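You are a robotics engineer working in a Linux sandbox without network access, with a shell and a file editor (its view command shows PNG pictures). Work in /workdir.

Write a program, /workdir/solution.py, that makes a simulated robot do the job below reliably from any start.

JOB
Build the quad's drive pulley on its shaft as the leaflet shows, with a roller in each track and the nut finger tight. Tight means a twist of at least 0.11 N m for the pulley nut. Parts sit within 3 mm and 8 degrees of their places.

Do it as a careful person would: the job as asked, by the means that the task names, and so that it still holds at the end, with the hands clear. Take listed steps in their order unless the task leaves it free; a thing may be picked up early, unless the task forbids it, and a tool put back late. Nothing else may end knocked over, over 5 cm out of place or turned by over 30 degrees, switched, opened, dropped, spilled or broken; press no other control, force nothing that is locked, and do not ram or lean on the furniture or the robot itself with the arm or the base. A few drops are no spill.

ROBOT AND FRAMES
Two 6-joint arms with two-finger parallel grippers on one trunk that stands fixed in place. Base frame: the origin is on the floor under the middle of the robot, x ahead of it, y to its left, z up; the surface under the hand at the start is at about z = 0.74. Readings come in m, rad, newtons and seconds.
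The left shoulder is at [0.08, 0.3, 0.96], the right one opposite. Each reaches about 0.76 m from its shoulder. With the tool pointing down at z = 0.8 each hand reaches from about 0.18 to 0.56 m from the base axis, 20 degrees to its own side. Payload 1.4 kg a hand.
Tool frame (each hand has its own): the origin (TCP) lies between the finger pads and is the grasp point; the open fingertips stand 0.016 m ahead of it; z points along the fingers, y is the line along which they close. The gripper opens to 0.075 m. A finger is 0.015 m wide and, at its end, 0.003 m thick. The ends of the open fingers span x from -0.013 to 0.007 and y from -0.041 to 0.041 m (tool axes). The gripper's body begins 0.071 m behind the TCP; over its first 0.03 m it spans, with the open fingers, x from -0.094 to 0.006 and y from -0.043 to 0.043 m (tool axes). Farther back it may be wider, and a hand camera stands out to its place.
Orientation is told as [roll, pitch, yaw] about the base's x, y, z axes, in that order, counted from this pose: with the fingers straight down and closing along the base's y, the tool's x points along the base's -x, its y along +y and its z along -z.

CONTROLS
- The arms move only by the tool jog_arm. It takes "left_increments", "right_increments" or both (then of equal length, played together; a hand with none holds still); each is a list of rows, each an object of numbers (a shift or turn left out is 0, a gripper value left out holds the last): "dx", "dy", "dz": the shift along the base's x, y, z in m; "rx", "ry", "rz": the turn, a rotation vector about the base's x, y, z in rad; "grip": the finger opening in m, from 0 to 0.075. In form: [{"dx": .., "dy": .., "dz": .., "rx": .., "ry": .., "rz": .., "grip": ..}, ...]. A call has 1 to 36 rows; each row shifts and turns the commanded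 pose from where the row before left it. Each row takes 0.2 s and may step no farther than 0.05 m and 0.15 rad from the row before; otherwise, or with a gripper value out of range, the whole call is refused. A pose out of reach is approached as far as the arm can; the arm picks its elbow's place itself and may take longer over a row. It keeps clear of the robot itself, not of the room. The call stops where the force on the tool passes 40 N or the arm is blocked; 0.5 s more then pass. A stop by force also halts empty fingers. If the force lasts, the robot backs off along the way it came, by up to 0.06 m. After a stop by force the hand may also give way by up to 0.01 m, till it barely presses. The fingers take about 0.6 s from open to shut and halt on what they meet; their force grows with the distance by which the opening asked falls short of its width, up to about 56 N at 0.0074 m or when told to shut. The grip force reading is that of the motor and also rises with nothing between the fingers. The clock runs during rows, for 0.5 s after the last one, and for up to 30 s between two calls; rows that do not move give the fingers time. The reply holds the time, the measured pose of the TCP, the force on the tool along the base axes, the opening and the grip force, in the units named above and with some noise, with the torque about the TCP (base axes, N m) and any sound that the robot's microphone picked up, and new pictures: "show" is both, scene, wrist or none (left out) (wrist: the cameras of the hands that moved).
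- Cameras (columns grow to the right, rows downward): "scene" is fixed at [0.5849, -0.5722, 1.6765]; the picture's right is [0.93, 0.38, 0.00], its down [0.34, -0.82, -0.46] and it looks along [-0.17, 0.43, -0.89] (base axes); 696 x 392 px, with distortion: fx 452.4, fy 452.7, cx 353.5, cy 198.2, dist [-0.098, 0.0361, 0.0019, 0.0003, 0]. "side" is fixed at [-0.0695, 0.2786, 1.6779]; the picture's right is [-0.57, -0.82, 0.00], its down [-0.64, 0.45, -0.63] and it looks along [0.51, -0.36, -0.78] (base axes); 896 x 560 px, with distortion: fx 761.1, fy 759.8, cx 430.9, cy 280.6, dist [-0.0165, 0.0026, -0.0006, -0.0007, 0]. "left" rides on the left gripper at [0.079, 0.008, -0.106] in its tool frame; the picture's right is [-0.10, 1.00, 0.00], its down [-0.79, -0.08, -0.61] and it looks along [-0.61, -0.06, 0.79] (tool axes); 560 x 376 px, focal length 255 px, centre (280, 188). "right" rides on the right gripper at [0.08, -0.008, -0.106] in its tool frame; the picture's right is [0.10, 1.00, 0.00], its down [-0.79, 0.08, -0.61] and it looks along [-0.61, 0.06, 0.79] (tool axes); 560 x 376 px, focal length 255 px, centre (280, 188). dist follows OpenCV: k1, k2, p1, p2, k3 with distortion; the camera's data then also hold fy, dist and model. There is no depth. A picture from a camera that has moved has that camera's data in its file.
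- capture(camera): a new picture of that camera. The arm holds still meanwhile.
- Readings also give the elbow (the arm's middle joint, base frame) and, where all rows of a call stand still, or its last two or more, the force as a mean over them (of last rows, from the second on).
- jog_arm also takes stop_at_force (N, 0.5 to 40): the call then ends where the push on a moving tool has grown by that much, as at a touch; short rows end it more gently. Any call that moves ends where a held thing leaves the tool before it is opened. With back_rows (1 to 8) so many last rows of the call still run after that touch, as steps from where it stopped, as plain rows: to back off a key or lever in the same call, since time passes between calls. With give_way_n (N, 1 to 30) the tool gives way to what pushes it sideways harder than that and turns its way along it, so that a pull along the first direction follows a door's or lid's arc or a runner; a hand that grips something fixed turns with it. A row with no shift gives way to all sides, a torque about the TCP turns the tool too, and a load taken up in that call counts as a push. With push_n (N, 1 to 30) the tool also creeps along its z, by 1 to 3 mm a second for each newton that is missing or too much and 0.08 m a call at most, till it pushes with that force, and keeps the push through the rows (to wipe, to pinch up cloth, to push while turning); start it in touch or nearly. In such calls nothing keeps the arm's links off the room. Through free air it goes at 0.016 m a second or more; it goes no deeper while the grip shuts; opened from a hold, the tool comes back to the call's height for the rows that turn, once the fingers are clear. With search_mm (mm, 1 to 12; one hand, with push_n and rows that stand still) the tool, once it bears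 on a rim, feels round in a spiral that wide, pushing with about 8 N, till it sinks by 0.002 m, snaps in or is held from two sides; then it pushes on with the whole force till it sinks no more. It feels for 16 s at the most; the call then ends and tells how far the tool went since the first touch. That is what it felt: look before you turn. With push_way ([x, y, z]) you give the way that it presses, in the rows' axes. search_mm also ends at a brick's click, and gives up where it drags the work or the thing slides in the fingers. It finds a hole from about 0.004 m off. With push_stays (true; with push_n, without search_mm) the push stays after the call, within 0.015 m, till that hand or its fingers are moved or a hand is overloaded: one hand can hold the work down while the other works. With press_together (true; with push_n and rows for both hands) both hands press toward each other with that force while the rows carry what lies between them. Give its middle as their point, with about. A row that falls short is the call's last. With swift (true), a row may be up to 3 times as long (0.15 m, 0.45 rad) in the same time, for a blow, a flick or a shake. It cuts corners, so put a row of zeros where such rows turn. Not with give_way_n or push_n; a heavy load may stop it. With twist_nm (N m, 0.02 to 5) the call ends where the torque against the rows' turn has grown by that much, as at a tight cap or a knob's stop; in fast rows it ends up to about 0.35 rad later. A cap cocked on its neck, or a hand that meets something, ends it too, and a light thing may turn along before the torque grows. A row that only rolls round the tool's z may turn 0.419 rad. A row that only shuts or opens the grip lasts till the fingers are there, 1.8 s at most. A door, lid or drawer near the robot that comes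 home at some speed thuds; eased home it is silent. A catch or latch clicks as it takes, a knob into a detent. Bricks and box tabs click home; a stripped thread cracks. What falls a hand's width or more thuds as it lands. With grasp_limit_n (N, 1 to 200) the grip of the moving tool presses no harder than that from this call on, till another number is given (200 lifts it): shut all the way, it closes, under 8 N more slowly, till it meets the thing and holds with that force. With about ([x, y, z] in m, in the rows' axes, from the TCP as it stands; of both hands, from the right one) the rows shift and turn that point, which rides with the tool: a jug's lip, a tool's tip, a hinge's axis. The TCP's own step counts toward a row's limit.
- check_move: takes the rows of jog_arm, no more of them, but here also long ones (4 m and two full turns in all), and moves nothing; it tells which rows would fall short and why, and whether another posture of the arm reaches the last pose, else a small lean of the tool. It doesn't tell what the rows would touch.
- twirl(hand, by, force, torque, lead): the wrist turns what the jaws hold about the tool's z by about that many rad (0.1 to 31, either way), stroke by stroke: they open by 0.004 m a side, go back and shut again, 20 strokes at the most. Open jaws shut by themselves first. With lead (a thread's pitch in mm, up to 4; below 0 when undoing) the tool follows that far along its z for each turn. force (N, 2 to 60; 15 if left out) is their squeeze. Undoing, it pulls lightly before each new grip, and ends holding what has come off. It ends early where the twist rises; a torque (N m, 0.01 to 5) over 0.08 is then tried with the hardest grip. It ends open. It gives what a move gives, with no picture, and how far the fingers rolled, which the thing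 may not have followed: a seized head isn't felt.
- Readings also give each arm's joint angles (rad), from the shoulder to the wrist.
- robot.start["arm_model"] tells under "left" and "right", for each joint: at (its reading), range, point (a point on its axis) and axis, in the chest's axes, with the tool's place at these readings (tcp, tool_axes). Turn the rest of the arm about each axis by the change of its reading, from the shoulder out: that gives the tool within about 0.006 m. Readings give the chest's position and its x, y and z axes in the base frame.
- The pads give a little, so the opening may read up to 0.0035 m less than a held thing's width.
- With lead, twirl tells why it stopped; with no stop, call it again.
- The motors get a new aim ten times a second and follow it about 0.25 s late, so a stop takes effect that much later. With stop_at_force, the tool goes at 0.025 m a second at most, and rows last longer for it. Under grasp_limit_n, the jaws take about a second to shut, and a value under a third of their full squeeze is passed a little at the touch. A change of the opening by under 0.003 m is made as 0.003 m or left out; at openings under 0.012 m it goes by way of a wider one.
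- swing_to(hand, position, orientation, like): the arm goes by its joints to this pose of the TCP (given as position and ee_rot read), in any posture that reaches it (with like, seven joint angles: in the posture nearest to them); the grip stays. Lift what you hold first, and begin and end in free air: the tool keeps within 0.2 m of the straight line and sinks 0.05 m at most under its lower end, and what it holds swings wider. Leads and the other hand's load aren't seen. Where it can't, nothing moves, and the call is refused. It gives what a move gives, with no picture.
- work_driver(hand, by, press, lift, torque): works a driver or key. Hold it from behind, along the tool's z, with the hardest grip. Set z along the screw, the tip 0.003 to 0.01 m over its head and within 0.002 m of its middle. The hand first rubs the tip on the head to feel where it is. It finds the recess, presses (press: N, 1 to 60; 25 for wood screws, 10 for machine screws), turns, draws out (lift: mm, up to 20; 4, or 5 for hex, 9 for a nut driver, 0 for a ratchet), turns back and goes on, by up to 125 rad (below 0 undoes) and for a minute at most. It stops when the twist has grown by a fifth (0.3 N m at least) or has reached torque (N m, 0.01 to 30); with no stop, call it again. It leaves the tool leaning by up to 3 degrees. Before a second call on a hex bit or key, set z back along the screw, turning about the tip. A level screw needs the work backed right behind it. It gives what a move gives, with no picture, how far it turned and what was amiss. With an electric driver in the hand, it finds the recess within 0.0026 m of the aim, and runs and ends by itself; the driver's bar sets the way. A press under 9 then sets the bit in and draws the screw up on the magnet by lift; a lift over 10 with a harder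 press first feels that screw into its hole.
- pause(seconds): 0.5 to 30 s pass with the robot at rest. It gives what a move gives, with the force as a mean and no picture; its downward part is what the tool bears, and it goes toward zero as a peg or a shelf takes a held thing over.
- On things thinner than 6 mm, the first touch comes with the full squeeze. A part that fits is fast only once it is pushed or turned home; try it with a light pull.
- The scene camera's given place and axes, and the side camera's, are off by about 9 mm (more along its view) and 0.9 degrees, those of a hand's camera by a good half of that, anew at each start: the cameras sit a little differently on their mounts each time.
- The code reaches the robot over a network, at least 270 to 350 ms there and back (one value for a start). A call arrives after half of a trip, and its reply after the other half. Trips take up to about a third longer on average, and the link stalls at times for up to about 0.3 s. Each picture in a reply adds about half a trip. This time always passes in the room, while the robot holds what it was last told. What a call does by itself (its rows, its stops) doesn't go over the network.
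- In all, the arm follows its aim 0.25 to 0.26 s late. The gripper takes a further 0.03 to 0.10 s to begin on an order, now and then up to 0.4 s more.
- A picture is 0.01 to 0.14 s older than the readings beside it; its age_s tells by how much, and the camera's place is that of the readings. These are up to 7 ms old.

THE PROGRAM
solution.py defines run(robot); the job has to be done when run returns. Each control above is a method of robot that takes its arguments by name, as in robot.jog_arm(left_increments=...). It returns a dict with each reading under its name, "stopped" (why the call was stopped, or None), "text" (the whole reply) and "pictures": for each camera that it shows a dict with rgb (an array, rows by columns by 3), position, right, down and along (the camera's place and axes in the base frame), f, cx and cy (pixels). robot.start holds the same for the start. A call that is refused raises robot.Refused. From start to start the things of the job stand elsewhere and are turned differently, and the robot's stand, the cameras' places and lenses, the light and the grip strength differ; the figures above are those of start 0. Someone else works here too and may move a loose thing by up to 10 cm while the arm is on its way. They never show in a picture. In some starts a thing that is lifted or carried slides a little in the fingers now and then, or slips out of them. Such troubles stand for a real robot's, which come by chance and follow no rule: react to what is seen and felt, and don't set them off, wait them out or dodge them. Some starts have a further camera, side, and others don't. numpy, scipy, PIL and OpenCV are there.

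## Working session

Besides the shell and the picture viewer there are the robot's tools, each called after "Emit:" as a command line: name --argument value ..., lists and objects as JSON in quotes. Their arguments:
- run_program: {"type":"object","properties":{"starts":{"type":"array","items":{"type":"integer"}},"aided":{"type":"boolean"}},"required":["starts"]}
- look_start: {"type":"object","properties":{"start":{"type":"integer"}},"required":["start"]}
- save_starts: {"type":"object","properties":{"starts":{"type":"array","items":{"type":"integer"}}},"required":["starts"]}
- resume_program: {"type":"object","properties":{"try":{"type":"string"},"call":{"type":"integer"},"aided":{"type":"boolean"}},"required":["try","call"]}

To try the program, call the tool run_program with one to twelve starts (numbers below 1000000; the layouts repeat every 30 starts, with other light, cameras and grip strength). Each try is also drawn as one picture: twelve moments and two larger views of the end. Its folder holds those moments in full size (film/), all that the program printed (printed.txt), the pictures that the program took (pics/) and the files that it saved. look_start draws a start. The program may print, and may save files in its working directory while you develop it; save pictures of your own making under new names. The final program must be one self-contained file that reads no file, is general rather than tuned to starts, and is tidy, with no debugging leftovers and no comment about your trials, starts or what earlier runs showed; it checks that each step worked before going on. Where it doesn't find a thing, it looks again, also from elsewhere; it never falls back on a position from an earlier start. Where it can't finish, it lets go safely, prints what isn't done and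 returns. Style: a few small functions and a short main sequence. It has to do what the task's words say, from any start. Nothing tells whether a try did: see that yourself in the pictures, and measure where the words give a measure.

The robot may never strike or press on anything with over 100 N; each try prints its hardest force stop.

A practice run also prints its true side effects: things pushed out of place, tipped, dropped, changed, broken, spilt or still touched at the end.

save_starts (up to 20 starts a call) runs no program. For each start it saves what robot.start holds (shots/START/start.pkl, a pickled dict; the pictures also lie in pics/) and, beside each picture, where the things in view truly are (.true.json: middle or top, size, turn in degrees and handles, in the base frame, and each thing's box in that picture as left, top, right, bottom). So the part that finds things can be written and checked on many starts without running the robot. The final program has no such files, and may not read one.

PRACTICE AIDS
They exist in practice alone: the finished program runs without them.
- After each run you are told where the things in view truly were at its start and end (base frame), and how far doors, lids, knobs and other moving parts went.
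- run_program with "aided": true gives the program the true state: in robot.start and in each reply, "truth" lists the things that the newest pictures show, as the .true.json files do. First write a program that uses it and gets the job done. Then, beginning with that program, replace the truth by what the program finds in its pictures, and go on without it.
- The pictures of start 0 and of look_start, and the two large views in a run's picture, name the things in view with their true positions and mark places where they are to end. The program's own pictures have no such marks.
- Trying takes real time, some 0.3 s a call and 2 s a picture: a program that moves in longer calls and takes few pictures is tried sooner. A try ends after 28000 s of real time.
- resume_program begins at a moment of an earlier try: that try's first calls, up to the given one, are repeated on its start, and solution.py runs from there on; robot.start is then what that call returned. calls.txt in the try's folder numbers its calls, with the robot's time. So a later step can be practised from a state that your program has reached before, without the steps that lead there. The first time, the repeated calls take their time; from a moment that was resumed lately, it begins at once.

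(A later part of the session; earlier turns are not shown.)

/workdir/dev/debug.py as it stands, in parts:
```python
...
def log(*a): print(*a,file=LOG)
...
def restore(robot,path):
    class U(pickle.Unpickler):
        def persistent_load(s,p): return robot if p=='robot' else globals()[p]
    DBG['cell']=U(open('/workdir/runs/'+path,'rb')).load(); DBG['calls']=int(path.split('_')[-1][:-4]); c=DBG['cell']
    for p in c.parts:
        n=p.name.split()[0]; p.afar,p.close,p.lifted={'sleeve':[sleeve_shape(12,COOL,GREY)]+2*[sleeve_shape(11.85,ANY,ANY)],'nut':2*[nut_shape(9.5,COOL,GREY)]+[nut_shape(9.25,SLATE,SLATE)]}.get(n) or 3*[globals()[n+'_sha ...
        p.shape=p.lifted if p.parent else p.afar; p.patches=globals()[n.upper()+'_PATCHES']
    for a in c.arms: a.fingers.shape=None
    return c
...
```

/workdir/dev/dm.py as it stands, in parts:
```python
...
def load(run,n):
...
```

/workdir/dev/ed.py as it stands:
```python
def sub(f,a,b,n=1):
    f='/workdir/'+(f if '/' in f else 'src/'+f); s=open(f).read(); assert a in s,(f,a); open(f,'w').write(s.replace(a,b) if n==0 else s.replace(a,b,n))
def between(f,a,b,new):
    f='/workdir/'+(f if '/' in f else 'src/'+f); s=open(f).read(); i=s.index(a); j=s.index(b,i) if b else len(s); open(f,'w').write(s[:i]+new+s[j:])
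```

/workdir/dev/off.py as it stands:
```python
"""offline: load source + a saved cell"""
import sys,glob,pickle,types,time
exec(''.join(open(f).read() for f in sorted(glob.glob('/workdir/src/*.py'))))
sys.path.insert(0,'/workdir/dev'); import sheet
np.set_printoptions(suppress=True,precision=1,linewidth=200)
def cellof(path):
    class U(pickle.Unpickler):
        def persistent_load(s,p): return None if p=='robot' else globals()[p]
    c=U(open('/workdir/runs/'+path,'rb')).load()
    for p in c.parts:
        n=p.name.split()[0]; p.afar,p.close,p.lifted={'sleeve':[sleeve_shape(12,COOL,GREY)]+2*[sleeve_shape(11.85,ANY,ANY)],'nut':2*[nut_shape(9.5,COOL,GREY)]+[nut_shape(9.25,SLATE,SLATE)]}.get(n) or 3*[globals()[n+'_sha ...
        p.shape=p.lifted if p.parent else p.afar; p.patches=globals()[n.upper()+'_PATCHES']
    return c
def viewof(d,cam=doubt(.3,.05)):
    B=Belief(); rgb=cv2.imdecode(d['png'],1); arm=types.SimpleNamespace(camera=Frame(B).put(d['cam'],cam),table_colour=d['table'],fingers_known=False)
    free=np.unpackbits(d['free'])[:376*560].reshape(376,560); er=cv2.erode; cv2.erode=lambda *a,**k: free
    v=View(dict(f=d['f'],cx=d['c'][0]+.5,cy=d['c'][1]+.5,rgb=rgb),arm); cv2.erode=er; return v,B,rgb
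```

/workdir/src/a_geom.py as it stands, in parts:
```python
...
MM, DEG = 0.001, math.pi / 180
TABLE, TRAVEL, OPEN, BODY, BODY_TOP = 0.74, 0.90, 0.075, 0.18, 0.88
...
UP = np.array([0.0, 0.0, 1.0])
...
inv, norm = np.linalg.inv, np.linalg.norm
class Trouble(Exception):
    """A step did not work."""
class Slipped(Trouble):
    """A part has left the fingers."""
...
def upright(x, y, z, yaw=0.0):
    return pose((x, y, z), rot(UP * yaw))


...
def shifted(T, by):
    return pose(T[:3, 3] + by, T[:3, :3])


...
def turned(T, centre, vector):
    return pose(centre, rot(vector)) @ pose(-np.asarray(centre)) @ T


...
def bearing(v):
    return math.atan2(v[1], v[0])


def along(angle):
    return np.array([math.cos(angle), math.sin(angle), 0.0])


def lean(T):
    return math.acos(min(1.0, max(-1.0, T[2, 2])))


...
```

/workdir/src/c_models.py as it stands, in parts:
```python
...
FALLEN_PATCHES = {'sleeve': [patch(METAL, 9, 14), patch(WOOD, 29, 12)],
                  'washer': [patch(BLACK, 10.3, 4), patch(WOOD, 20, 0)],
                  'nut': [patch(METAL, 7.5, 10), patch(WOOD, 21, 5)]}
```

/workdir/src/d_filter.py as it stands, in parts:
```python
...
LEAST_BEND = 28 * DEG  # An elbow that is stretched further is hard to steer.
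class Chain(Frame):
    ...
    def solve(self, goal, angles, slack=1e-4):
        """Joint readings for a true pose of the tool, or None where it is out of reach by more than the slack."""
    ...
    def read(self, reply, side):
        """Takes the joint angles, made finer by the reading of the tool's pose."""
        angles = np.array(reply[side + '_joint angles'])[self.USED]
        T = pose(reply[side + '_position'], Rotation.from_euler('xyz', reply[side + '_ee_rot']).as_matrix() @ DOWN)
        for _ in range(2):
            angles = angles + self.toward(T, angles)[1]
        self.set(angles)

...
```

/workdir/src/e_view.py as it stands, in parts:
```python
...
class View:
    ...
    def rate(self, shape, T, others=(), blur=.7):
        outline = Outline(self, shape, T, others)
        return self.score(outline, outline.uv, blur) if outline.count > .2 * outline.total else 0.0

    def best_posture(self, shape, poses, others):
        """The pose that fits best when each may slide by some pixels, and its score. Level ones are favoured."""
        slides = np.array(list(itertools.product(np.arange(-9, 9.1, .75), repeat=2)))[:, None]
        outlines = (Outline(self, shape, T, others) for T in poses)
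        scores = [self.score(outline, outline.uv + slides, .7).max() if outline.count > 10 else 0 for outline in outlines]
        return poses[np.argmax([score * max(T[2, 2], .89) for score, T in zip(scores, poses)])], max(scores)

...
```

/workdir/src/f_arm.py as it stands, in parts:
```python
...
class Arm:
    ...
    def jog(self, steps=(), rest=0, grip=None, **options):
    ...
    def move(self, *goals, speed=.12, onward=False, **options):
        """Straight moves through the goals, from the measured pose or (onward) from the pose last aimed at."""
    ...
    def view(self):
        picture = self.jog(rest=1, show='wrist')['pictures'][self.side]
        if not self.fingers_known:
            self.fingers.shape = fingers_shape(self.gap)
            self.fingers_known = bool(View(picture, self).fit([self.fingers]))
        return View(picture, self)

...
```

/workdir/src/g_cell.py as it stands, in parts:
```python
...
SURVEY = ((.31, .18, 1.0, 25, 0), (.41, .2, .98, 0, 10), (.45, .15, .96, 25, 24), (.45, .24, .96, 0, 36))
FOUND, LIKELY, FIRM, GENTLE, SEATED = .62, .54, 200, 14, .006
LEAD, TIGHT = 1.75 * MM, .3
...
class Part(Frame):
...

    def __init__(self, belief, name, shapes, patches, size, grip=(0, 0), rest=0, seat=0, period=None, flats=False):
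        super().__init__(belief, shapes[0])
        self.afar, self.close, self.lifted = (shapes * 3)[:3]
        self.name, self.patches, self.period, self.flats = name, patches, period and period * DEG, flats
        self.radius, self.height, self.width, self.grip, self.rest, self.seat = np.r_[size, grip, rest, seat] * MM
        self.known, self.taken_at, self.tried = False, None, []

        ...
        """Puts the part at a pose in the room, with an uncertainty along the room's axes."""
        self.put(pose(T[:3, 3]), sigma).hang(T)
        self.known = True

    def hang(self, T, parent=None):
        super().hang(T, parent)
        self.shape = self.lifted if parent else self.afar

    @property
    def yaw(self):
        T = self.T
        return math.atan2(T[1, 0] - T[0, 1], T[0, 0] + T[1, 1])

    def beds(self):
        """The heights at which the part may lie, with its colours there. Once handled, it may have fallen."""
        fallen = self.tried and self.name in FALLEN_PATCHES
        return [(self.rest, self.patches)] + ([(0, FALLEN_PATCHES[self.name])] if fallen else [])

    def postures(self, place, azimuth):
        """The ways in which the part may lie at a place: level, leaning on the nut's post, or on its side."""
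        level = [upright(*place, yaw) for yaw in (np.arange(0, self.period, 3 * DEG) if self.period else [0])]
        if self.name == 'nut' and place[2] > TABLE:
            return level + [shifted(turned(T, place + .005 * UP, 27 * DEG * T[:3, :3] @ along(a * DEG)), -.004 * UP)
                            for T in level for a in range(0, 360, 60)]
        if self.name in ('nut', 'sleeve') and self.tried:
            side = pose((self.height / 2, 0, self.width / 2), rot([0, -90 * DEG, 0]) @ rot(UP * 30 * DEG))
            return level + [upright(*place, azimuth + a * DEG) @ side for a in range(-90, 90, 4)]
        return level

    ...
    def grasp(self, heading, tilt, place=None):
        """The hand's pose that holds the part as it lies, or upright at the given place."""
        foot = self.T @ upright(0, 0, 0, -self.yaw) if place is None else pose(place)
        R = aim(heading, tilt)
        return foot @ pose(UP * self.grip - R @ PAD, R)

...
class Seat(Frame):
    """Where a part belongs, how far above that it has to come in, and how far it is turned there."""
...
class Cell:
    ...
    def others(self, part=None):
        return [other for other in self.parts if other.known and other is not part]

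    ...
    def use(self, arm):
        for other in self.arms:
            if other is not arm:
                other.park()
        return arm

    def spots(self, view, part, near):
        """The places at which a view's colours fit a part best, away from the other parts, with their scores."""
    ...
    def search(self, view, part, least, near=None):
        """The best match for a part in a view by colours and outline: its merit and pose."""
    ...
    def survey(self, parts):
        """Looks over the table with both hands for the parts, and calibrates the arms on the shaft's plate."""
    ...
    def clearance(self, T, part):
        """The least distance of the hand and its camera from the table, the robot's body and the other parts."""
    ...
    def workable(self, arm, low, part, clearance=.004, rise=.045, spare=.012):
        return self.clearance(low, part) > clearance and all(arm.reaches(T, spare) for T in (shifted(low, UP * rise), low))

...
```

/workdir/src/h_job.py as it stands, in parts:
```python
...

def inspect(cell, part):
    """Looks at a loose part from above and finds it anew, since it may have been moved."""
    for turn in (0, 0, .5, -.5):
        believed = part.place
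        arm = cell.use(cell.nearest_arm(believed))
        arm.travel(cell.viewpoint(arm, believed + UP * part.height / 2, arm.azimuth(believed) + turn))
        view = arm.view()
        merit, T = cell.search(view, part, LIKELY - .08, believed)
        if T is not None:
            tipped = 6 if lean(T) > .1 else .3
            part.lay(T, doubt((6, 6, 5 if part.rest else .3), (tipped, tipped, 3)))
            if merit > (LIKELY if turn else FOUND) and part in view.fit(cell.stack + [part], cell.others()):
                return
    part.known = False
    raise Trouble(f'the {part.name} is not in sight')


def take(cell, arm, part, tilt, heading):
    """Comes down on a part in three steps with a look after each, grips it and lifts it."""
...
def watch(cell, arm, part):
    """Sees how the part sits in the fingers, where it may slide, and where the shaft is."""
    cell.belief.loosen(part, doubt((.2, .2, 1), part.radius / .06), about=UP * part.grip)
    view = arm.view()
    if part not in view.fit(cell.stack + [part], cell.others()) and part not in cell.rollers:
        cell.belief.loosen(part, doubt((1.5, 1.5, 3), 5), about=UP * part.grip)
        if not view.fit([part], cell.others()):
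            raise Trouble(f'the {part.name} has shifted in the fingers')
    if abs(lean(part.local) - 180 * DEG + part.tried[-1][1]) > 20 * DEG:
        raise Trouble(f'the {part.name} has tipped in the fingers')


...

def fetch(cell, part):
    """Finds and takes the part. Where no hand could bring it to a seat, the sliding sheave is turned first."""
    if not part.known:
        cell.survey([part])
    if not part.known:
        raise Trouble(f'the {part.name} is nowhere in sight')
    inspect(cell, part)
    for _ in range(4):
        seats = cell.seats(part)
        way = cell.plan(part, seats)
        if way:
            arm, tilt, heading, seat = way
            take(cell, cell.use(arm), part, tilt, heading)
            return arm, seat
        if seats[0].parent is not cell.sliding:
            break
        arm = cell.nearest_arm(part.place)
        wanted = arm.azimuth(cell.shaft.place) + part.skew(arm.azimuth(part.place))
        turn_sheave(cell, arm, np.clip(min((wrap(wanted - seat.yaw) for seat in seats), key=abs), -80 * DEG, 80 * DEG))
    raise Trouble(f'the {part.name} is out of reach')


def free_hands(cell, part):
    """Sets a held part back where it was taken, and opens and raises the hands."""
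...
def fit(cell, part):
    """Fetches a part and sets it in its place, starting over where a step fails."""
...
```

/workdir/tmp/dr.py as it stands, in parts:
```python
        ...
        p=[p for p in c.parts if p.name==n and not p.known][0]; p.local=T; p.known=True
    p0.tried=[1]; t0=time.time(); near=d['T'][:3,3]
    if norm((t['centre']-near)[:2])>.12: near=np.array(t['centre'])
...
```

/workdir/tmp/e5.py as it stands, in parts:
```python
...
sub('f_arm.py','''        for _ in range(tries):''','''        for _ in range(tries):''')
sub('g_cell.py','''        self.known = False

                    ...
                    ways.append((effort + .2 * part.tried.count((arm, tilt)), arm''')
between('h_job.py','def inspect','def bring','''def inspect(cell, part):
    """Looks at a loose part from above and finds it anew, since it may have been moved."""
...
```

View /workdir/tmp/a.png

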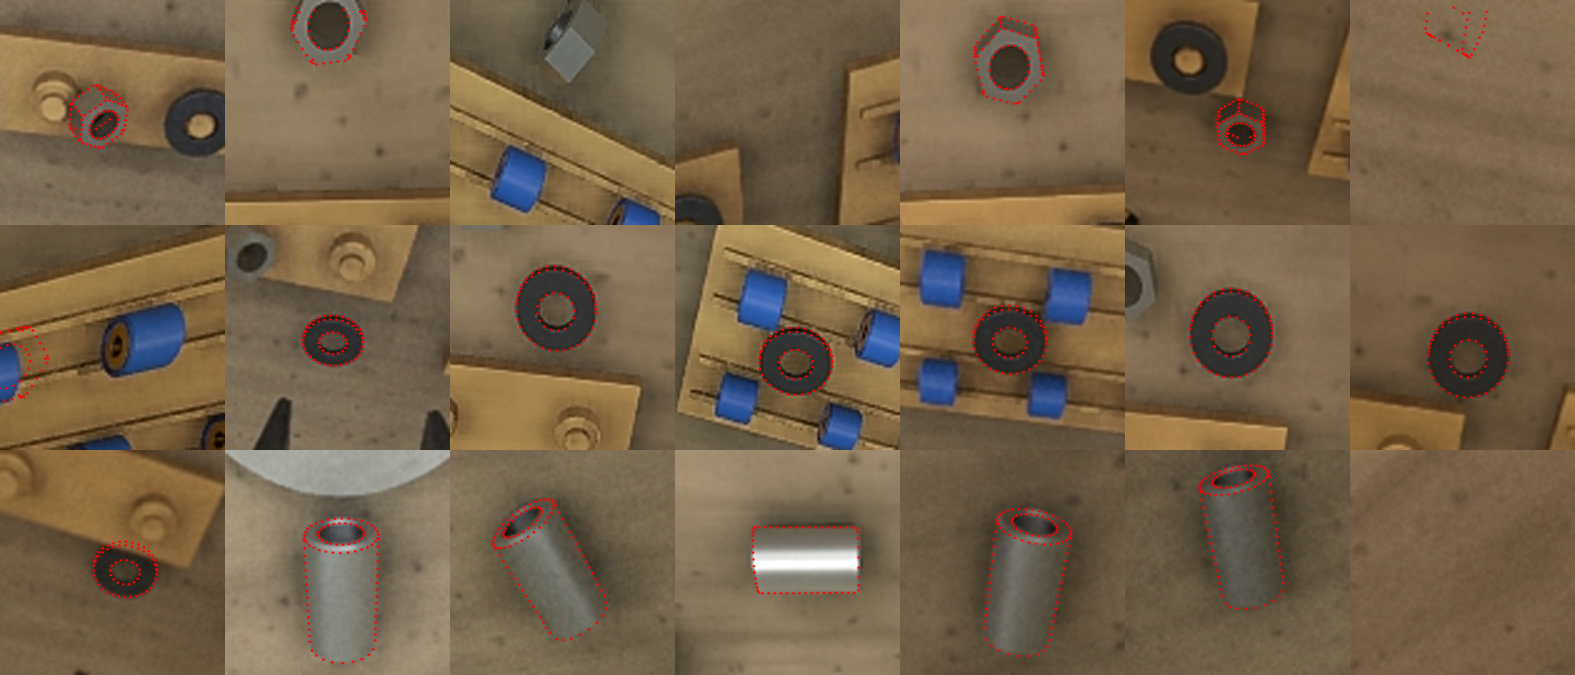

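```bash
cd /workdir && PYTHONPATH=dev python - <<'E'
from ed import *
sub('g_cell.py',"Once handled, it may have fallen.","Once lifted, it may have fallen.")
sub('g_cell.py',"fallen = self.tried and self.name in FALLEN_PATCHES","fallen = self.taken_at is not None and self.name in FALLEN_PATCHES")
sub('g_cell.py',"if self.name in ('nut', 'sleeve') and self.tried:","if self.name in ('nut', 'sleeve') and self.taken_at is not None:")
E
sed -i 's/p0.tried=\[1\]/p0.taken_at=1/' tmp/dr.py
cat > tmp/dr3.py <<'E'
exec(open('/workdir/dev/off.py').read())
c=cellof('042_start40/cell_17.pkl')
for name in ('sleeve','nut'):
  for run in sorted(glob.glob('runs/042*')+glob.glob('runs/041*')):
    for l in open(run+'/log.txt'):
        if '/inspect: ' in l:
            n=int(l.split()[0][1:]); d=pickle.load(open(f'{run}/d{n:03d}.pkl','rb'))
            if d['name']!=name: continue
            v,B,rgb=viewof(d); p0=[p for p in c.parts if p.name==name][0]
            for p in c.parts: p.known=False
            for (m,T) in d['all']:
                p=[p for p in c.parts if p.name==m and not p.known][0]; p.local=T; p.parent=None; p.known=True
            p0.taken_at=1; res=[]
            for s,q in c.spots(v,p0,d['T'][:3,3]):
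                if s<.4: res.append((0,0,0,0,0)); continue
                T,e=v.best_posture(p0.afar,p0.postures(q,0),c.others(p0)); res.append((s+.6*min(e,.3),s,e,lean(T)/DEG,norm((q-d['T'][:3,3])[:2])*1000))
            a,b=max(res[:3]),max(res[3:]); f=lambda r:'%.2f (%.2f %.2f l%.0f d%.0f)'%r
            if b[0]>a[0]-.08: print(name,run[5:],n,f(a),f(b),'<<<'*(b[0]>a[0] and (b[3]>45 or name=='nut')))
E
python tmp/dr3.py
```

```text
sleeve 041_start44 23 0.76 (0.67 0.16 l0 d4) 0.78 (0.71 0.11 l90 d19) <<<Traceback (most recent call last):
  File "/workdir/tmp/dr3.py", line 18, in <module>
    if b[0]>a[0]-.08: print(name,run[5:],n,f(a),f(b),'<<<'*(b[0]>a[0] and (b[3]>45 or name=='nut')))
                                                     ~~~~~^^~~~~~~~~~~~~~~~~~~~~~~~~~~~~~~~~~~~~~~~
TypeError: can't multiply sequence by non-int of type 'numpy.bool'
```

```bash
cd /workdir && sed -i "s/'<<<'\*(b/'<<<'*bool(b/" tmp/dr3.py && python tmp/dr3.py
```

```text
sleeve 041_start44 23 0.76 (0.67 0.16 l0 d4) 0.78 (0.71 0.11 l90 d19) <<<
nut 042_start56 127 0.67 (0.49 0.39 l0 d1) 0.60 (0.42 0.30 l0 d10) 
```

```bash
cd /workdir && python - <<'E'
import glob,re,collections,numpy as np
C=collections.defaultdict(list)
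for run in sorted(glob.glob('runs/038*')+glob.glob('runs/04[123]*')):
    for l in open(run+'/log.txt'):
        if '/inspect: ' in l or ' inspect: ' in l:
            m=re.search(r'(\w{3})(\(NO\))? (-?[\d.]+) \[.*err\[(.*?)\]',l.split('|')[-1])
            if m: C[m[1]].append((float(m[3]),bool(m[2]),int(np.linalg.norm(np.array(m[4].split(),float)))))
for k,v in C.items(): print(k,len(v),sorted(v)[:7])
E
```

```text
fin 41 [(0.6, False, 12), (0.61, False, 3), (0.61, False, 12), (0.63, False, 3), (0.63, False, 6), (0.63, False, 7), (0.63, False, 7)]
sle 48 [(0.08, True, 191), (0.14, False, 76), (0.29, False, 2), (0.3, False, 9), (0.3, False, 32), (0.31, False, 6), (0.31, False, 16)]
sli 39 [(0.41, False, 9), (0.41, False, 14), (0.42, False, 8), (0.43, False, 2), (0.43, False, 2), (0.43, False, 2), (0.43, False, 5)]
rol 201 [(0.51, False, 5), (0.52, False, 6), (0.53, False, 3), (0.53, False, 4), (0.53, False, 7), (0.54, False, 1), (0.55, False, 4)]
ram 48 [(0.31, False, 10), (0.31, False, 11), (0.31, False, 12), (0.32, False, 12), (0.32, False, 12), (0.33, False, 12), (0.33, False, 12)]
was 37 [(0.54, False, 5), (0.54, False, 17), (0.55, False, 6), (0.55, False, 10), (0.55, False, 13), (0.56, False, 8), (0.56, False, 14)]
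nut 45 [(0.18, False, 11), (0.21, False, 9), (0.31, False, 16), (0.32, False, 2), (0.32, False, 15), (0.33, False, 3), (0.33, False, 8)]
```

```bash
cd /workdir && cat > tmp/su.py <<'E'
exec(open('/workdir/dev/off.py').read())
c=cellof('042_start40/cell_17.pkl'); a=c.arms[1]; a.chain.limits+=.04,-.04; a.chain.limits[2,0]=LEAST_BEND
for p in c.parts: p.known=False
for r in (.22,.26,.3,.34):
    pl=np.array([.08+r,.3,.74]); out=[]
    for turn in (-90,-75,-60,-45,0,45,60,75,90):
        g=c.sleeve.grasp(turn*DEG,-45*DEG,pl)
        out.append(f"{turn}:"+''.join('x' if a.chain.solve(shifted(g,UP*h),a.home) is not None else '.' for h in (0,.045,.1,.16))+f'({c.clearance(g,None)*1000:.0f})')
    print(r,*out)
print('take')
for r in (.3,.4,.45,.5,.55,.6):
    pl=np.array([.08+r,.3,.722]); print(r,*[f"{t}:"+''.join('x' if a.chain.solve(shifted(c.sleeve.grasp(t*DEG,45*DEG,pl),UP*h),a.home) is not None else '.' for h in (0,.045,.14)) for t in (0,30,45,60,75,90,105,120)],c.clearance(c.sleeve.grasp(0,45*DEG,pl),None))
E
python tmp/su.py
```

```text
0.22 -90:xxxx(29) -75:xxxx(29) -60:xxx.(29) -45:xxx.(29) 0:xx..(29) 45:xxx.(29) 60:xxx.(29) 75:xxxx(29) 90:xxxx(29)
0.26 -90:xxxx(29) -75:xxxx(29) -60:xxx.(29) -45:xx..(29) 0:....(29) 45:xx..(29) 60:xxx.(29) 75:xxxx(29) 90:xxxx(29)
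0.3 -90:xxxx(29) -75:xxx.(29) -60:xx..(29) -45:x...(29) 0:....(29) 45:x...(29) 60:xx..(29) 75:xxx.(29) 90:xxxx(29)
0.34 -90:xxxx(29) -75:xxx.(29) -60:x...(29) -45:....(29) 0:....(29) 45:....(29) 60:x...(29) 75:xxx.(29) 90:xxxx(29)
take
0.3 0:xxx 30:xxx 45:xxx 60:xxx 75:xxx 90:xxx 105:... 120:... 0.014173358543987963
0.4 0:xxx 30:xxx 45:xxx 60:xxx 75:xxx 90:xxx 105:... 120:... 0.014173358543987963
0.45 0:xxx 30:xxx 45:xxx 60:xxx 75:xxx 90:xx. 105:... 120:... 0.014173358543987963
0.5 0:xxx 30:xxx 45:xxx 60:xxx 75:xxx 90:... 105:... 120:... 0.014173358543987963
0.55 0:xxx 30:xxx 45:xxx 60:xxx 75:... 90:... 105:... 120:... 0.014173358543987963
0.6 0:xxx 30:xxx 45:xx. 60:... 75:... 90:... 105:... 120:... 0.014173358543987963
```

```bash
cd /workdir && PYTHONPATH=dev python - <<'E'
from ed import *
sub('g_cell.py',"self.name, self.patches, self.period, self.flats = name, patches, period and period * DEG, flats","self.name, self.patches, self.period, self.faceted = name, patches, period and period * DEG, faceted")
sub('g_cell.py',"period=None, flats=False):","period=None, faceted=False):")
sub('g_cell.py','''    def beds(self):''','''    @property
    def toppled(self):
        return lean(self.T) > 65 * DEG

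    @property
    def flats(self):
        """Whether the jaws have to meet two flat faces."""
        return self.faceted and not self.toppled

    def beds(self):''')
sub('g_cell.py',"FOUND, LIKELY, FIRM, GENTLE, SEATED = .62, .54, 200, 14, .006","FOUND, LIKELY, PLAIN, FIRM, GENTLE, SEATED = .62, .54, .2, 200, 14, .006")
sub('h_job.py','''            if merit > (LIKELY if turn else FOUND) and part in view.fit(cell.stack + [part], cell.others()):
                return
''','''            if merit > (LIKELY if turn else FOUND) and part in view.fit(cell.stack + [part], cell.others()):
                if turn or view.rate(part.shape, part.T, cell.others(part)) > PLAIN:
                    return
''')
sub('h_job.py',"180 * DEG + part.tried[-1][1]) > 20","180 * DEG + abs(part.tried[-1][1])) > 20")
sub('h_job.py','''def fetch(cell, part):''','''def stand_up(cell, part):
    """Takes a part that lies on its side, tips the hand over, and sets the part on its foot near the arm."""
    heading, tilt = bearing(-part.T[:3, 2]), -45 * DEG
    arms = sorted(cell.arms, key=lambda arm: norm(part.place - arm.base))
    for arm, azimuth in itertools.product(arms, np.array([0, 15, -15, 30, -30]) * DEG):
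        spot = np.r_[arm.base[:2], TABLE + max(-.002, .012 - part.grip)] + .25 * along(azimuth)
        down = part.grasp(azimuth + math.copysign(80 * DEG, heading - arm.azimuth(part.place)), tilt, spot)
        if (cell.workable(arm, down, part) and cell.workable(arm, part.grasp(heading, tilt), part, -.005, spare=0) and
                all(norm((spot - other.place)[:2]) > other.radius + .05 for other in cell.others(part))):
            take(cell, cell.use(arm), part, tilt, heading)
            part.taken_at = down
            return free_hands(cell, part)
    raise Trouble(f'the {part.name} lies on its side where no hand can take it')


def fetch(cell, part):''')
sub('h_job.py','''    inspect(cell, part)
    for _ in range(4):''','''    inspect(cell, part)
    while part.toppled and len(part.tried) < 8:
        stand_up(cell, part)
        inspect(cell, part)
    for _ in range(4):''')
E
sed -i 's/p.shape=p.lifted if p.parent else p.afar/p.shape=p.lifted if p.parent else p.afar; p.faceted=n in("nut","roller")/' dev/debug.py dev/off.py
cat > dev/drop.py <<'E'

def run(robot):
    try:
        cell=Cell(robot); rng=np.random.default_rng(int(abs(robot.start['left_position'][0])*1e5)+1)
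        cell.survey([cell.finned, cell.sleeve, cell.sliding, cell.rollers[0], cell.ramp, cell.washer, cell.nut])
        cell.seats=lambda part:[Seat(cell.shaft, upright(0, 0, .09, a * DEG), .03) for a in range(0,360,15)]
        for part in (cell.sleeve,cell.washer,cell.nut):
            log('SAVED',part.name); drops=0
            for attempt in range(5):
                try:
                    arm,seat=fetch(cell,part)
                    if drops: 
                        t=[t for t in DBG['truth'] if part.name in t['name']]; log('DROP recovered',part.name,attempt,t and t[0]['tilt']); free_hands(cell,part); break
                    drops+=1
                    arm.move(shifted(arm.hand.T,UP*rng.uniform(0,.04)+(-.045*along(arm.azimuth(part.place)) if part is not cell.sleeve else 0)))
                    if part is cell.nut and rng.random()<.6: arm.move(turned(arm.hand.T,part.place,np.cross(UP,along(arm.hand.yaw))*1.0))
                    arm.jog(rest=6,grip=arm.gap+.004); raise Slipped('test drop')
                except Trouble as e: free_hands(cell,part)
            else: log('DROP lost',part.name)
    except Exception: log(traceback.format_exc()); print(traceback.format_exc().split('\n')[-2])
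E
dev/mk dev/drop.py
```

```text
1401 solution.py
```

Emit:
run_program --starts '[30,31,32,33,35,38]' --aided true

```text
start 30: the program ran to its end; ended at 251 s after 178 calls; force stops 0; side effects: none; picture: runs/044_start30/film.png
truly, at the start (base frame, m): finned sheave middle [0.262, -0.067, 0.755], turned 99.0 degrees; pulley sleeve middle [0.431, 0.247, 0.76], turned -31.0 degrees; sliding sheave middle [0.494, 0.05, 0.759], turned 72.0 degrees; roller weight middle [0.405, -0.231, 0.757], turned 0.0 degrees; roller weight middle [0.405, -0.275, 0.757], turned 0.0 degrees; roller weight middle [0.405, -0.319, 0.757], turned 0.0 degrees; roller weight middle [0.449, -0.231, 0.757], turned 0.0 degrees; roller weight middle [0.449, -0.275, 0.757], turned 0.0 degrees; roller weight middle [0.449, -0.319, 0.757], turned 0.0 degrees; ramp plate middle [0.591, -0.316, 0.752], turned 152.0 degrees; pulley washer middle [0.418, -0.397, 0.758], turned -90.0 degrees; pulley nut middle [0.418, -0.453, 0.761], turned -90.0 degrees
truly, at the end (base frame, m): finned sheave middle [0.262, -0.067, 0.755], turned 99.0 degrees; pulley sleeve middle [0.302, 0.3, 0.76], turned 28.0 degrees; sliding sheave middle [0.494, 0.05, 0.759], turned 72.0 degrees; roller weight middle [0.405, -0.231, 0.757], turned 0.0 degrees; roller weight middle [0.405, -0.275, 0.757], turned 0.0 degrees; roller weight middle [0.405, -0.319, 0.757], turned 0.0 degrees; roller weight middle [0.449, -0.231, 0.757], turned 0.0 degrees; roller weight middle [0.449, -0.275, 0.757], turned 0.0 degrees; roller weight middle [0.449, -0.319, 0.757], turned 0.0 degrees; ramp plate middle [0.591, -0.316, 0.752], turned 152.0 degrees; pulley washer middle [0.378, -0.386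, 0.742], turned -90.0 degrees; pulley nut middle [0.377, -0.432, 0.745], turned -91.0 degrees

start 31: the program ran to its end; ended at 228 s after 154 calls; force stops 0; side effects: none; picture: runs/044_start31/film.png
truly, at the start (base frame, m): finned sheave middle [0.487, 0.387, 0.755], turned 43.0 degrees; pulley sleeve middle [0.387, 0.062, 0.76], turned -26.0 degrees; sliding sheave middle [0.601, 0.017, 0.759], turned -89.0 degrees; roller weight middle [0.455, -0.131, 0.757], turned 0.0 degrees; roller weight middle [0.455, -0.175, 0.757], turned 0.0 degrees; roller weight middle [0.455, -0.219, 0.757], turned 0.0 degrees; roller weight middle [0.499, -0.131, 0.757], turned 0.0 degrees; roller weight middle [0.499, -0.175, 0.757], turned 0.0 degrees; roller weight middle [0.499, -0.219, 0.757], turned 0.0 degrees; ramp plate middle [0.605, -0.347, 0.752], turned -19.0 degrees; pulley washer middle [0.468, -0.297, 0.758], turned -90.0 degrees; pulley nut middle [0.469, -0.353, 0.761], turned -92.0 degrees
truly, at the end (base frame, m): finned sheave middle [0.487, 0.387, 0.755], turned 43.0 degrees; pulley sleeve middle [0.346, 0.081, 0.752], turned -111.0 degrees; sliding sheave middle [0.601, 0.017, 0.759], turned -89.0 degrees; roller weight middle [0.455, -0.131, 0.757], turned 0.0 degrees; roller weight middle [0.455, -0.175, 0.757], turned 0.0 degrees; roller weight middle [0.455, -0.219, 0.757], turned 0.0 degrees; roller weight middle [0.499, -0.131, 0.757], turned 0.0 degrees; roller weight middle [0.499, -0.175, 0.757], turned 0.0 degrees; roller weight middle [0.499, -0.219, 0.757], turned 0.0 degrees; ramp plate middle [0.605, -0.347, 0.752], turned -19.0 degrees; pulley washer middle [0.435, -0.299, 0.746], turned -93.0 degrees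; pulley nut middle [0.398, -0.346, 0.745], turned -88.0 degrees

start 32: the program ran to its end; ended at 236 s after 162 calls; force stops 0; side effects: none; picture: runs/044_start32/film.png
truly, at the start (base frame, m): finned sheave middle [0.639, -0.136, 0.755], turned -179.0 degrees; pulley sleeve middle [0.497, 0.347, 0.76], turned 107.0 degrees; sliding sheave middle [0.554, 0.189, 0.759], turned 57.0 degrees; roller weight middle [0.455, -0.131, 0.757], turned 0.0 degrees; roller weight middle [0.455, -0.175, 0.757], turned 0.0 degrees; roller weight middle [0.455, -0.219, 0.757], turned 0.0 degrees; roller weight middle [0.499, -0.131, 0.757], turned 0.0 degrees; roller weight middle [0.499, -0.175, 0.757], turned 0.0 degrees; roller weight middle [0.499, -0.219, 0.757], turned 0.0 degrees; ramp plate middle [0.33, 0.007, 0.752], turned 114.0 degrees; pulley washer middle [0.468, -0.297, 0.758], turned -90.0 degrees; pulley nut middle [0.463, -0.335, 0.757], turned -90.0 degrees
truly, at the end (base frame, m): finned sheave middle [0.639, -0.136, 0.755], turned -179.0 degrees; pulley sleeve middle [0.496, 0.346, 0.76], turned 104.0 degrees; sliding sheave middle [0.554, 0.189, 0.759], turned 57.0 degrees; roller weight middle [0.455, -0.131, 0.757], turned 0.0 degrees; roller weight middle [0.455, -0.175, 0.757], turned 0.0 degrees; roller weight middle [0.455, -0.219, 0.757], turned 0.0 degrees; roller weight middle [0.499, -0.131, 0.757], turned 0.0 degrees; roller weight middle [0.499, -0.175, 0.757], turned 0.0 degrees; roller weight middle [0.499, -0.219, 0.757], turned 0.0 degrees; ramp plate middle [0.33, 0.007, 0.752], turned 114.0 degrees; pulley washer middle [0.434, -0.299, 0.742], turned -92.0 degrees; pulley nut middle [0.439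, -0.365, 0.749], turned -75.0 degrees

start 33: the program ran to its end; ended at 264 s after 181 calls; force stops 0; side effects: none; picture: runs/044_start33/film.png
truly, at the start (base frame, m): finned sheave middle [0.415, 0.244, 0.755], turned -78.0 degrees; pulley sleeve middle [0.528, 0.213, 0.76], turned -10.0 degrees; sliding sheave middle [0.629, 0.261, 0.759], turned 177.0 degrees; roller weight middle [0.455, -0.081, 0.757], turned 0.0 degrees; roller weight middle [0.455, -0.125, 0.757], turned 0.0 degrees; roller weight middle [0.455, -0.169, 0.757], turned 0.0 degrees; roller weight middle [0.499, -0.081, 0.757], turned 0.0 degrees; roller weight middle [0.499, -0.125, 0.757], turned 0.0 degrees; roller weight middle [0.499, -0.169, 0.757], turned 0.0 degrees; ramp plate middle [0.356, -0.016, 0.752], turned 157.0 degrees; pulley washer middle [0.468, -0.247, 0.758], turned -90.0 degrees; pulley nut middle [0.474, -0.286, 0.757], turned -87.0 degrees
truly, at the end (base frame, m): finned sheave middle [0.415, 0.244, 0.755], turned -78.0 degrees; pulley sleeve middle [0.529, 0.213, 0.76], turned -10.0 degrees; sliding sheave middle [0.629, 0.261, 0.759], turned 177.0 degrees; roller weight middle [0.455, -0.081, 0.757], turned 0.0 degrees; roller weight middle [0.455, -0.125, 0.757], turned 0.0 degrees; roller weight middle [0.455, -0.169, 0.757], turned 0.0 degrees; roller weight middle [0.499, -0.081, 0.757], turned 0.0 degrees; roller weight middle [0.499, -0.125, 0.757], turned 0.0 degrees; roller weight middle [0.499, -0.169, 0.757], turned 0.0 degrees; ramp plate middle [0.356, -0.016, 0.752], turned 157.0 degrees; pulley washer middle [0.432, -0.248, 0.742], turned -90.0 degrees; pulley nut middle [0.428, -0.284, 0.745], turned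 -91.0 degrees

start 35: the program ran to its end; ended at 216 s after 148 calls; force stops 0; side effects: none; picture: runs/044_start35/film.png
truly, at the start (base frame, m): finned sheave middle [0.397, 0.192, 0.755], turned 145.0 degrees; pulley sleeve middle [0.596, 0.209, 0.76], turned -164.0 degrees; sliding sheave middle [0.512, 0.361, 0.759], turned -3.0 degrees; roller weight middle [0.455, -0.131, 0.757], turned 0.0 degrees; roller weight middle [0.455, -0.175, 0.757], turned 0.0 degrees; roller weight middle [0.455, -0.219, 0.757], turned 0.0 degrees; roller weight middle [0.499, -0.131, 0.757], turned 0.0 degrees; roller weight middle [0.499, -0.175, 0.757], turned 0.0 degrees; roller weight middle [0.499, -0.219, 0.757], turned 0.0 degrees; ramp plate middle [0.671, -0.166, 0.752], turned 134.0 degrees; pulley washer middle [0.468, -0.297, 0.758], turned -90.0 degrees; pulley nut middle [0.468, -0.353, 0.761], turned -90.0 degrees
truly, at the end (base frame, m): finned sheave middle [0.397, 0.192, 0.755], turned 145.0 degrees; pulley sleeve middle [0.598, 0.21, 0.76], turned -164.0 degrees; sliding sheave middle [0.512, 0.361, 0.759], turned -3.0 degrees; roller weight middle [0.455, -0.131, 0.757], turned 0.0 degrees; roller weight middle [0.455, -0.175, 0.757], turned 0.0 degrees; roller weight middle [0.455, -0.219, 0.757], turned 0.0 degrees; roller weight middle [0.499, -0.131, 0.757], turned 0.0 degrees; roller weight middle [0.499, -0.175, 0.757], turned 0.0 degrees; roller weight middle [0.499, -0.219, 0.757], turned 0.0 degrees; ramp plate middle [0.671, -0.166, 0.752], turned 134.0 degrees; pulley washer middle [0.425, -0.298, 0.742], turned -92.0 degrees; pulley nut middle [0.408, -0.351, 0.745], turned -85.0 degrees

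start 38: the program ran to its end; ended at 302 s after 198 calls; force stops 0; side effects: none; picture: runs/044_start38/film.png
truly, at the start (base frame, m): finned sheave middle [0.332, -0.054, 0.755], turned -121.0 degrees; pulley sleeve middle [0.511, 0.282, 0.76], turned 141.0 degrees; sliding sheave middle [0.607, 0.053, 0.759], turned -176.0 degrees; roller weight middle [0.455, -0.131, 0.757], turned 0.0 degrees; roller weight middle [0.455, -0.175, 0.757], turned 0.0 degrees; roller weight middle [0.455, -0.219, 0.757], turned 0.0 degrees; roller weight middle [0.499, -0.131, 0.757], turned 0.0 degrees; roller weight middle [0.499, -0.175, 0.757], turned 0.0 degrees; roller weight middle [0.499, -0.219, 0.757], turned 0.0 degrees; ramp plate middle [0.631, -0.215, 0.752], turned 56.0 degrees; pulley washer middle [0.468, -0.297, 0.758], turned -90.0 degrees; pulley nut middle [0.467, -0.352, 0.761], turned -84.0 degrees
truly, at the end (base frame, m): finned sheave middle [0.332, -0.054, 0.755], turned -121.0 degrees; pulley sleeve middle [0.305, 0.306, 0.76], turned 68.0 degrees; sliding sheave middle [0.607, 0.053, 0.759], turned -176.0 degrees; roller weight middle [0.455, -0.131, 0.757], turned 0.0 degrees; roller weight middle [0.455, -0.175, 0.757], turned 0.0 degrees; roller weight middle [0.455, -0.219, 0.757], turned 0.0 degrees; roller weight middle [0.499, -0.131, 0.757], turned 0.0 degrees; roller weight middle [0.499, -0.175, 0.757], turned 0.0 degrees; roller weight middle [0.499, -0.219, 0.757], turned 0.0 degrees; ramp plate middle [0.631, -0.215, 0.752], turned 56.0 degrees; pulley washer middle [0.371, -0.212, 0.742], turned -89.0 degrees; pulley nut middle [0.402, -0.357, 0.75], turned -74.0 degrees
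```

```bash
cd /workdir && dev/mk && for s in 30 31 32 33 35 38; do echo "== $s"; grep -h "^DROP\|^TROUBLE\|^SAVED\|Error\|stopped\|inspect: " runs/044_start$s/log.txt | sed 's/.*| \([a-z(NO)]* \)/   \1/' | cut -c1-130; done
```

```text
1381 solution.py
== 30
SAVED sleeve
  v11 c20 inspect: sle 0.41 [434.8 246.9 739.9] l0.1 err[3.9 -0.1 -0.1] t0
TROUBLE test drop 
  v16 c42 inspect: sle 0.22 [424.8 239.4 752.0] l91.6 err[9.2 -2.0 -0.6] t90
   sle 0.33 [311.6 297.9 739.9] l0.1 err[10.6 -1.1 -0.1] t0
DROP recovered sleeve 1 1
SAVED washer
  v27 c90 inspect: was 0.59 [413.8 -403.7 756.8] l0.0 err[-4.2 -6.7 0.8] t0
TROUBLE test drop 
  v32 c111 inspect: was 0.56 [370.5 -388.2 741.4] l0.0 err[-4.5 -4.2 1.4] t0
DROP recovered washer 1 1
SAVED nut
  v37 c135 inspect: nut 0.35 [412.7 -458.9 757.3] l0.0 y-1.1 err[-5.3 -5.9 1.3] t0 y-90.0
TROUBLE test drop 
  v42 c158 inspect: nut 0.38 [372.0 -437.0 741.6] l0.0 y56.1 err[-6.0 -3.0 1.6] t0 y-90.0
DROP recovered nut 1 0
== 31
SAVED sleeve
   sle 0.32 [386.8 63.2 739.9] l0.1 err[-0.2 1.2 -0.1] t0
TROUBLE test drop 
   sle(NO) -0.01 [341.9 61.1 752.0] l90.0 err[8.0 -4.0 0.0] t90
   sle 0.30 [365.0 73.8 751.9] l90.7 err[0.3 -0.1 -0.3] t90
TROUBLE the sleeve lies on its side where no hand can take it stand_up
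   sle 0.25 [365.2 74.1 752.0] l90.3 err[0.4 -0.1 -0.2] t90
TROUBLE the sleeve lies on its side where no hand can take it stand_up
   sle 0.28 [364.9 73.6 752.0] l90.4 err[0.2 -0.2 -0.2] t90
TROUBLE the sleeve lies on its side where no hand can take it stand_up
   sle 0.26 [365.1 74.4 751.9] l90.1 err[0.3 0.3 -0.1] t90
TROUBLE the sleeve lies on its side where no hand can take it stand_up
DROP lost sleeve
SAVED washer
  v20 c65 inspect: was 0.62 [470.4 -294.8 758.3] l0.0 err[2.4 2.2 2.3] t0
TROUBLE test drop 
   was 0.56 [428.1 -297.1 741.9] l0.0 err[4.1 0.9 1.9] t0
DROP recovered washer 1 0
SAVED nut
  v30 c114 inspect: nut 0.35 [472.6 -352.2 759.0] l0.0 y0.4 err[3.6 0.8 3.0] t0 y-92.0
TROUBLE test drop 
  v35 c136 inspect: nut 0.34 [400.7 -344.9 741.4] l0.0 y3.7 err[4.7 1.1 1.4] t0 y-91.0
DROP recovered nut 1 0
== 32
SAVED sleeve
  v11 c21 inspect: sle 0.42 [494.1 351.0 740.0] l0.0 err[-2.9 4.0 -0.0] t0
TROUBLE test drop 
  v16 c44 inspect: sle 0.38 [494.3 348.0 740.0] l0.0 err[-1.7 2.0 -0.0] t0
DROP recovered sleeve 1 0
SAVED washer
   was 0.56 [474.3 -294.1 758.3] l0.0 err[6.3 2.9 2.3] t0
TROUBLE test drop 
   was 0.51 [431.4 -297.1 742.2] l0.0 err[5.4 2.9 2.2] t0
DROP recovered washer 1 1
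SAVED nut
  v31 c116 inspect: nut 0.42 [471.5 -334.2 753.3] l25.5 y1.7 err[8.3 3.0 0.8] t26 y-90.0
TROUBLE test drop 
  v36 c140 inspect: nut 0.34 [443.1 -355.9 742.1] l0.0 y18.0 err[6.1 4.1 2.1] t180 y-72.0
DROP recovered nut 1 179
== 33
SAVED sleeve
   sle 0.37 [537.5 207.1 739.9] l0.1 err[9.6 -6.0 -0.1] t0
TROUBLE test drop 
   sle 0.38 [539.3 206.0 740.0] l0.1 err[10.3 -6.0 -0.0] t0
DROP recovered sleeve 1 1
SAVED washer
   was 0.57 [470.3 -256.3 758.2] l0.0 err[2.2 -9.3 2.2] t0
TROUBLE test drop 
   was 0.55 [424.3 -260.7 741.4] l0.0 err[1.3 -9.7 1.4] t0
DROP recovered washer 1 0
SAVED nut
  v31 c114 inspect: nut 0.38 [475.4 -299.7 752.4] l23.6 y1.1 err[1.7 -11.8 -0.0] t25 y-87.0
TROUBLE the nut has shifted in the fingers take/watch
  v37 c136 inspect: nut 0.44 [475.4 -297.6 752.9] l0.0 y58.4 err[-2.6 -12.6 4.9] t0 y-91.0
TROUBLE test drop 
   nut 0.43 [422.7 -291.4 742.8] l0.1 y58.2 err[-1.3 -9.4 2.8] t0 y-90.0
DROP recovered nut 2 1
== 35
SAVED sleeve
   sle 0.36 [597.6 207.5 740.0] l0.1 err[1.7 -1.5 -0.0] t0
TROUBLE test drop 
   sle 0.33 [601.4 207.2 740.0] l0.1 err[3.4 -2.8 -0.0] t0
DROP recovered sleeve 1 0
SAVED washer
   was 0.58 [467.9 -302.5 758.2] l0.0 err[-0.1 -5.5 2.2] t0
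TROUBLE test drop 
   was 0.54 [426.5 -301.6 741.7] l0.0 err[0.5 -4.6 1.7] t0
DROP recovered washer 1 0
SAVED nut
  v31 c110 inspect: nut 0.39 [467.2 -359.6 758.8] l0.0 y0.2 err[-0.8 -6.6 2.8] t0 y-90.0
TROUBLE test drop 
  v36 c131 inspect: nut 0.32 [408.0 -357.0 740.6] l0.0 y4.8 err[0.0 -6.0 0.6] t0 y-86.0
DROP recovered nut 1 1
== 38
SAVED sleeve
  v11 c20 inspect: sle 0.40 [513.9 278.0 740.0] l0.0 err[2.9 -4.0 0.0] t0
TROUBLE test drop 
  v16 c42 inspect: sle 0.33 [503.0 279.4 752.0] l90.1 err[3.2 -3.7 -0.0] t90
   sle 0.33 [307.2 304.5 739.9] l0.1 err[2.3 -1.6 -0.1] t0
DROP recovered sleeve 1 1
SAVED washer
   was 0.58 [459.5 -304.3 758.3] l0.0 err[-8.5 -7.3 2.3] t0
TROUBLE test drop 
   was 0.55 [403.0 -305.9 742.7] l0.0 err[-9.0 -6.9 2.7] t0
DROP recovered washer 1 0
SAVED nut
  v37 c134 inspect: nut 0.36 [456.0 -362.3 758.1] l0.0 y1.3 err[-11.0 -10.3 2.1] t0 y-84.0
TROUBLE test drop 
  v42 c158 inspect: nut 0.16 [392.0 -369.8 747.7] l91.1 y-68.4 err[-9.2 -7.9 -2.4] t90 y-74.0
  v43 c162 inspect: nut 0.24 [395.9 -364.9 748.5] l82.1 y43.1 err[-10.9 -9.1 -0.8] t90 y-74.0
TROUBLE the nut has been moved stand_up/take
  v45 c172 inspect: nut 0.26 [395.8 -362.0 748.9] l81.5 y42.9 err[-11.0 -6.2 -0.4] t90 y-74.0
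TROUBLE the nut has been moved stand_up/take
  v47 c182 inspect: nut 0.26 [394.6 -362.5 749.4] l81.7 y41.5 err[-12.2 -6.5 0.1] t90 y-74.0
TROUBLE the nut has been moved stand_up/take
  v49 c192 inspect: nut 0.26 [394.5 -362.2 749.9] l81.4 y42.1 err[-12.4 -6.2 0.6] t90 y-74.0
TROUBLE the nut has been moved stand_up/take
DROP lost nut
```

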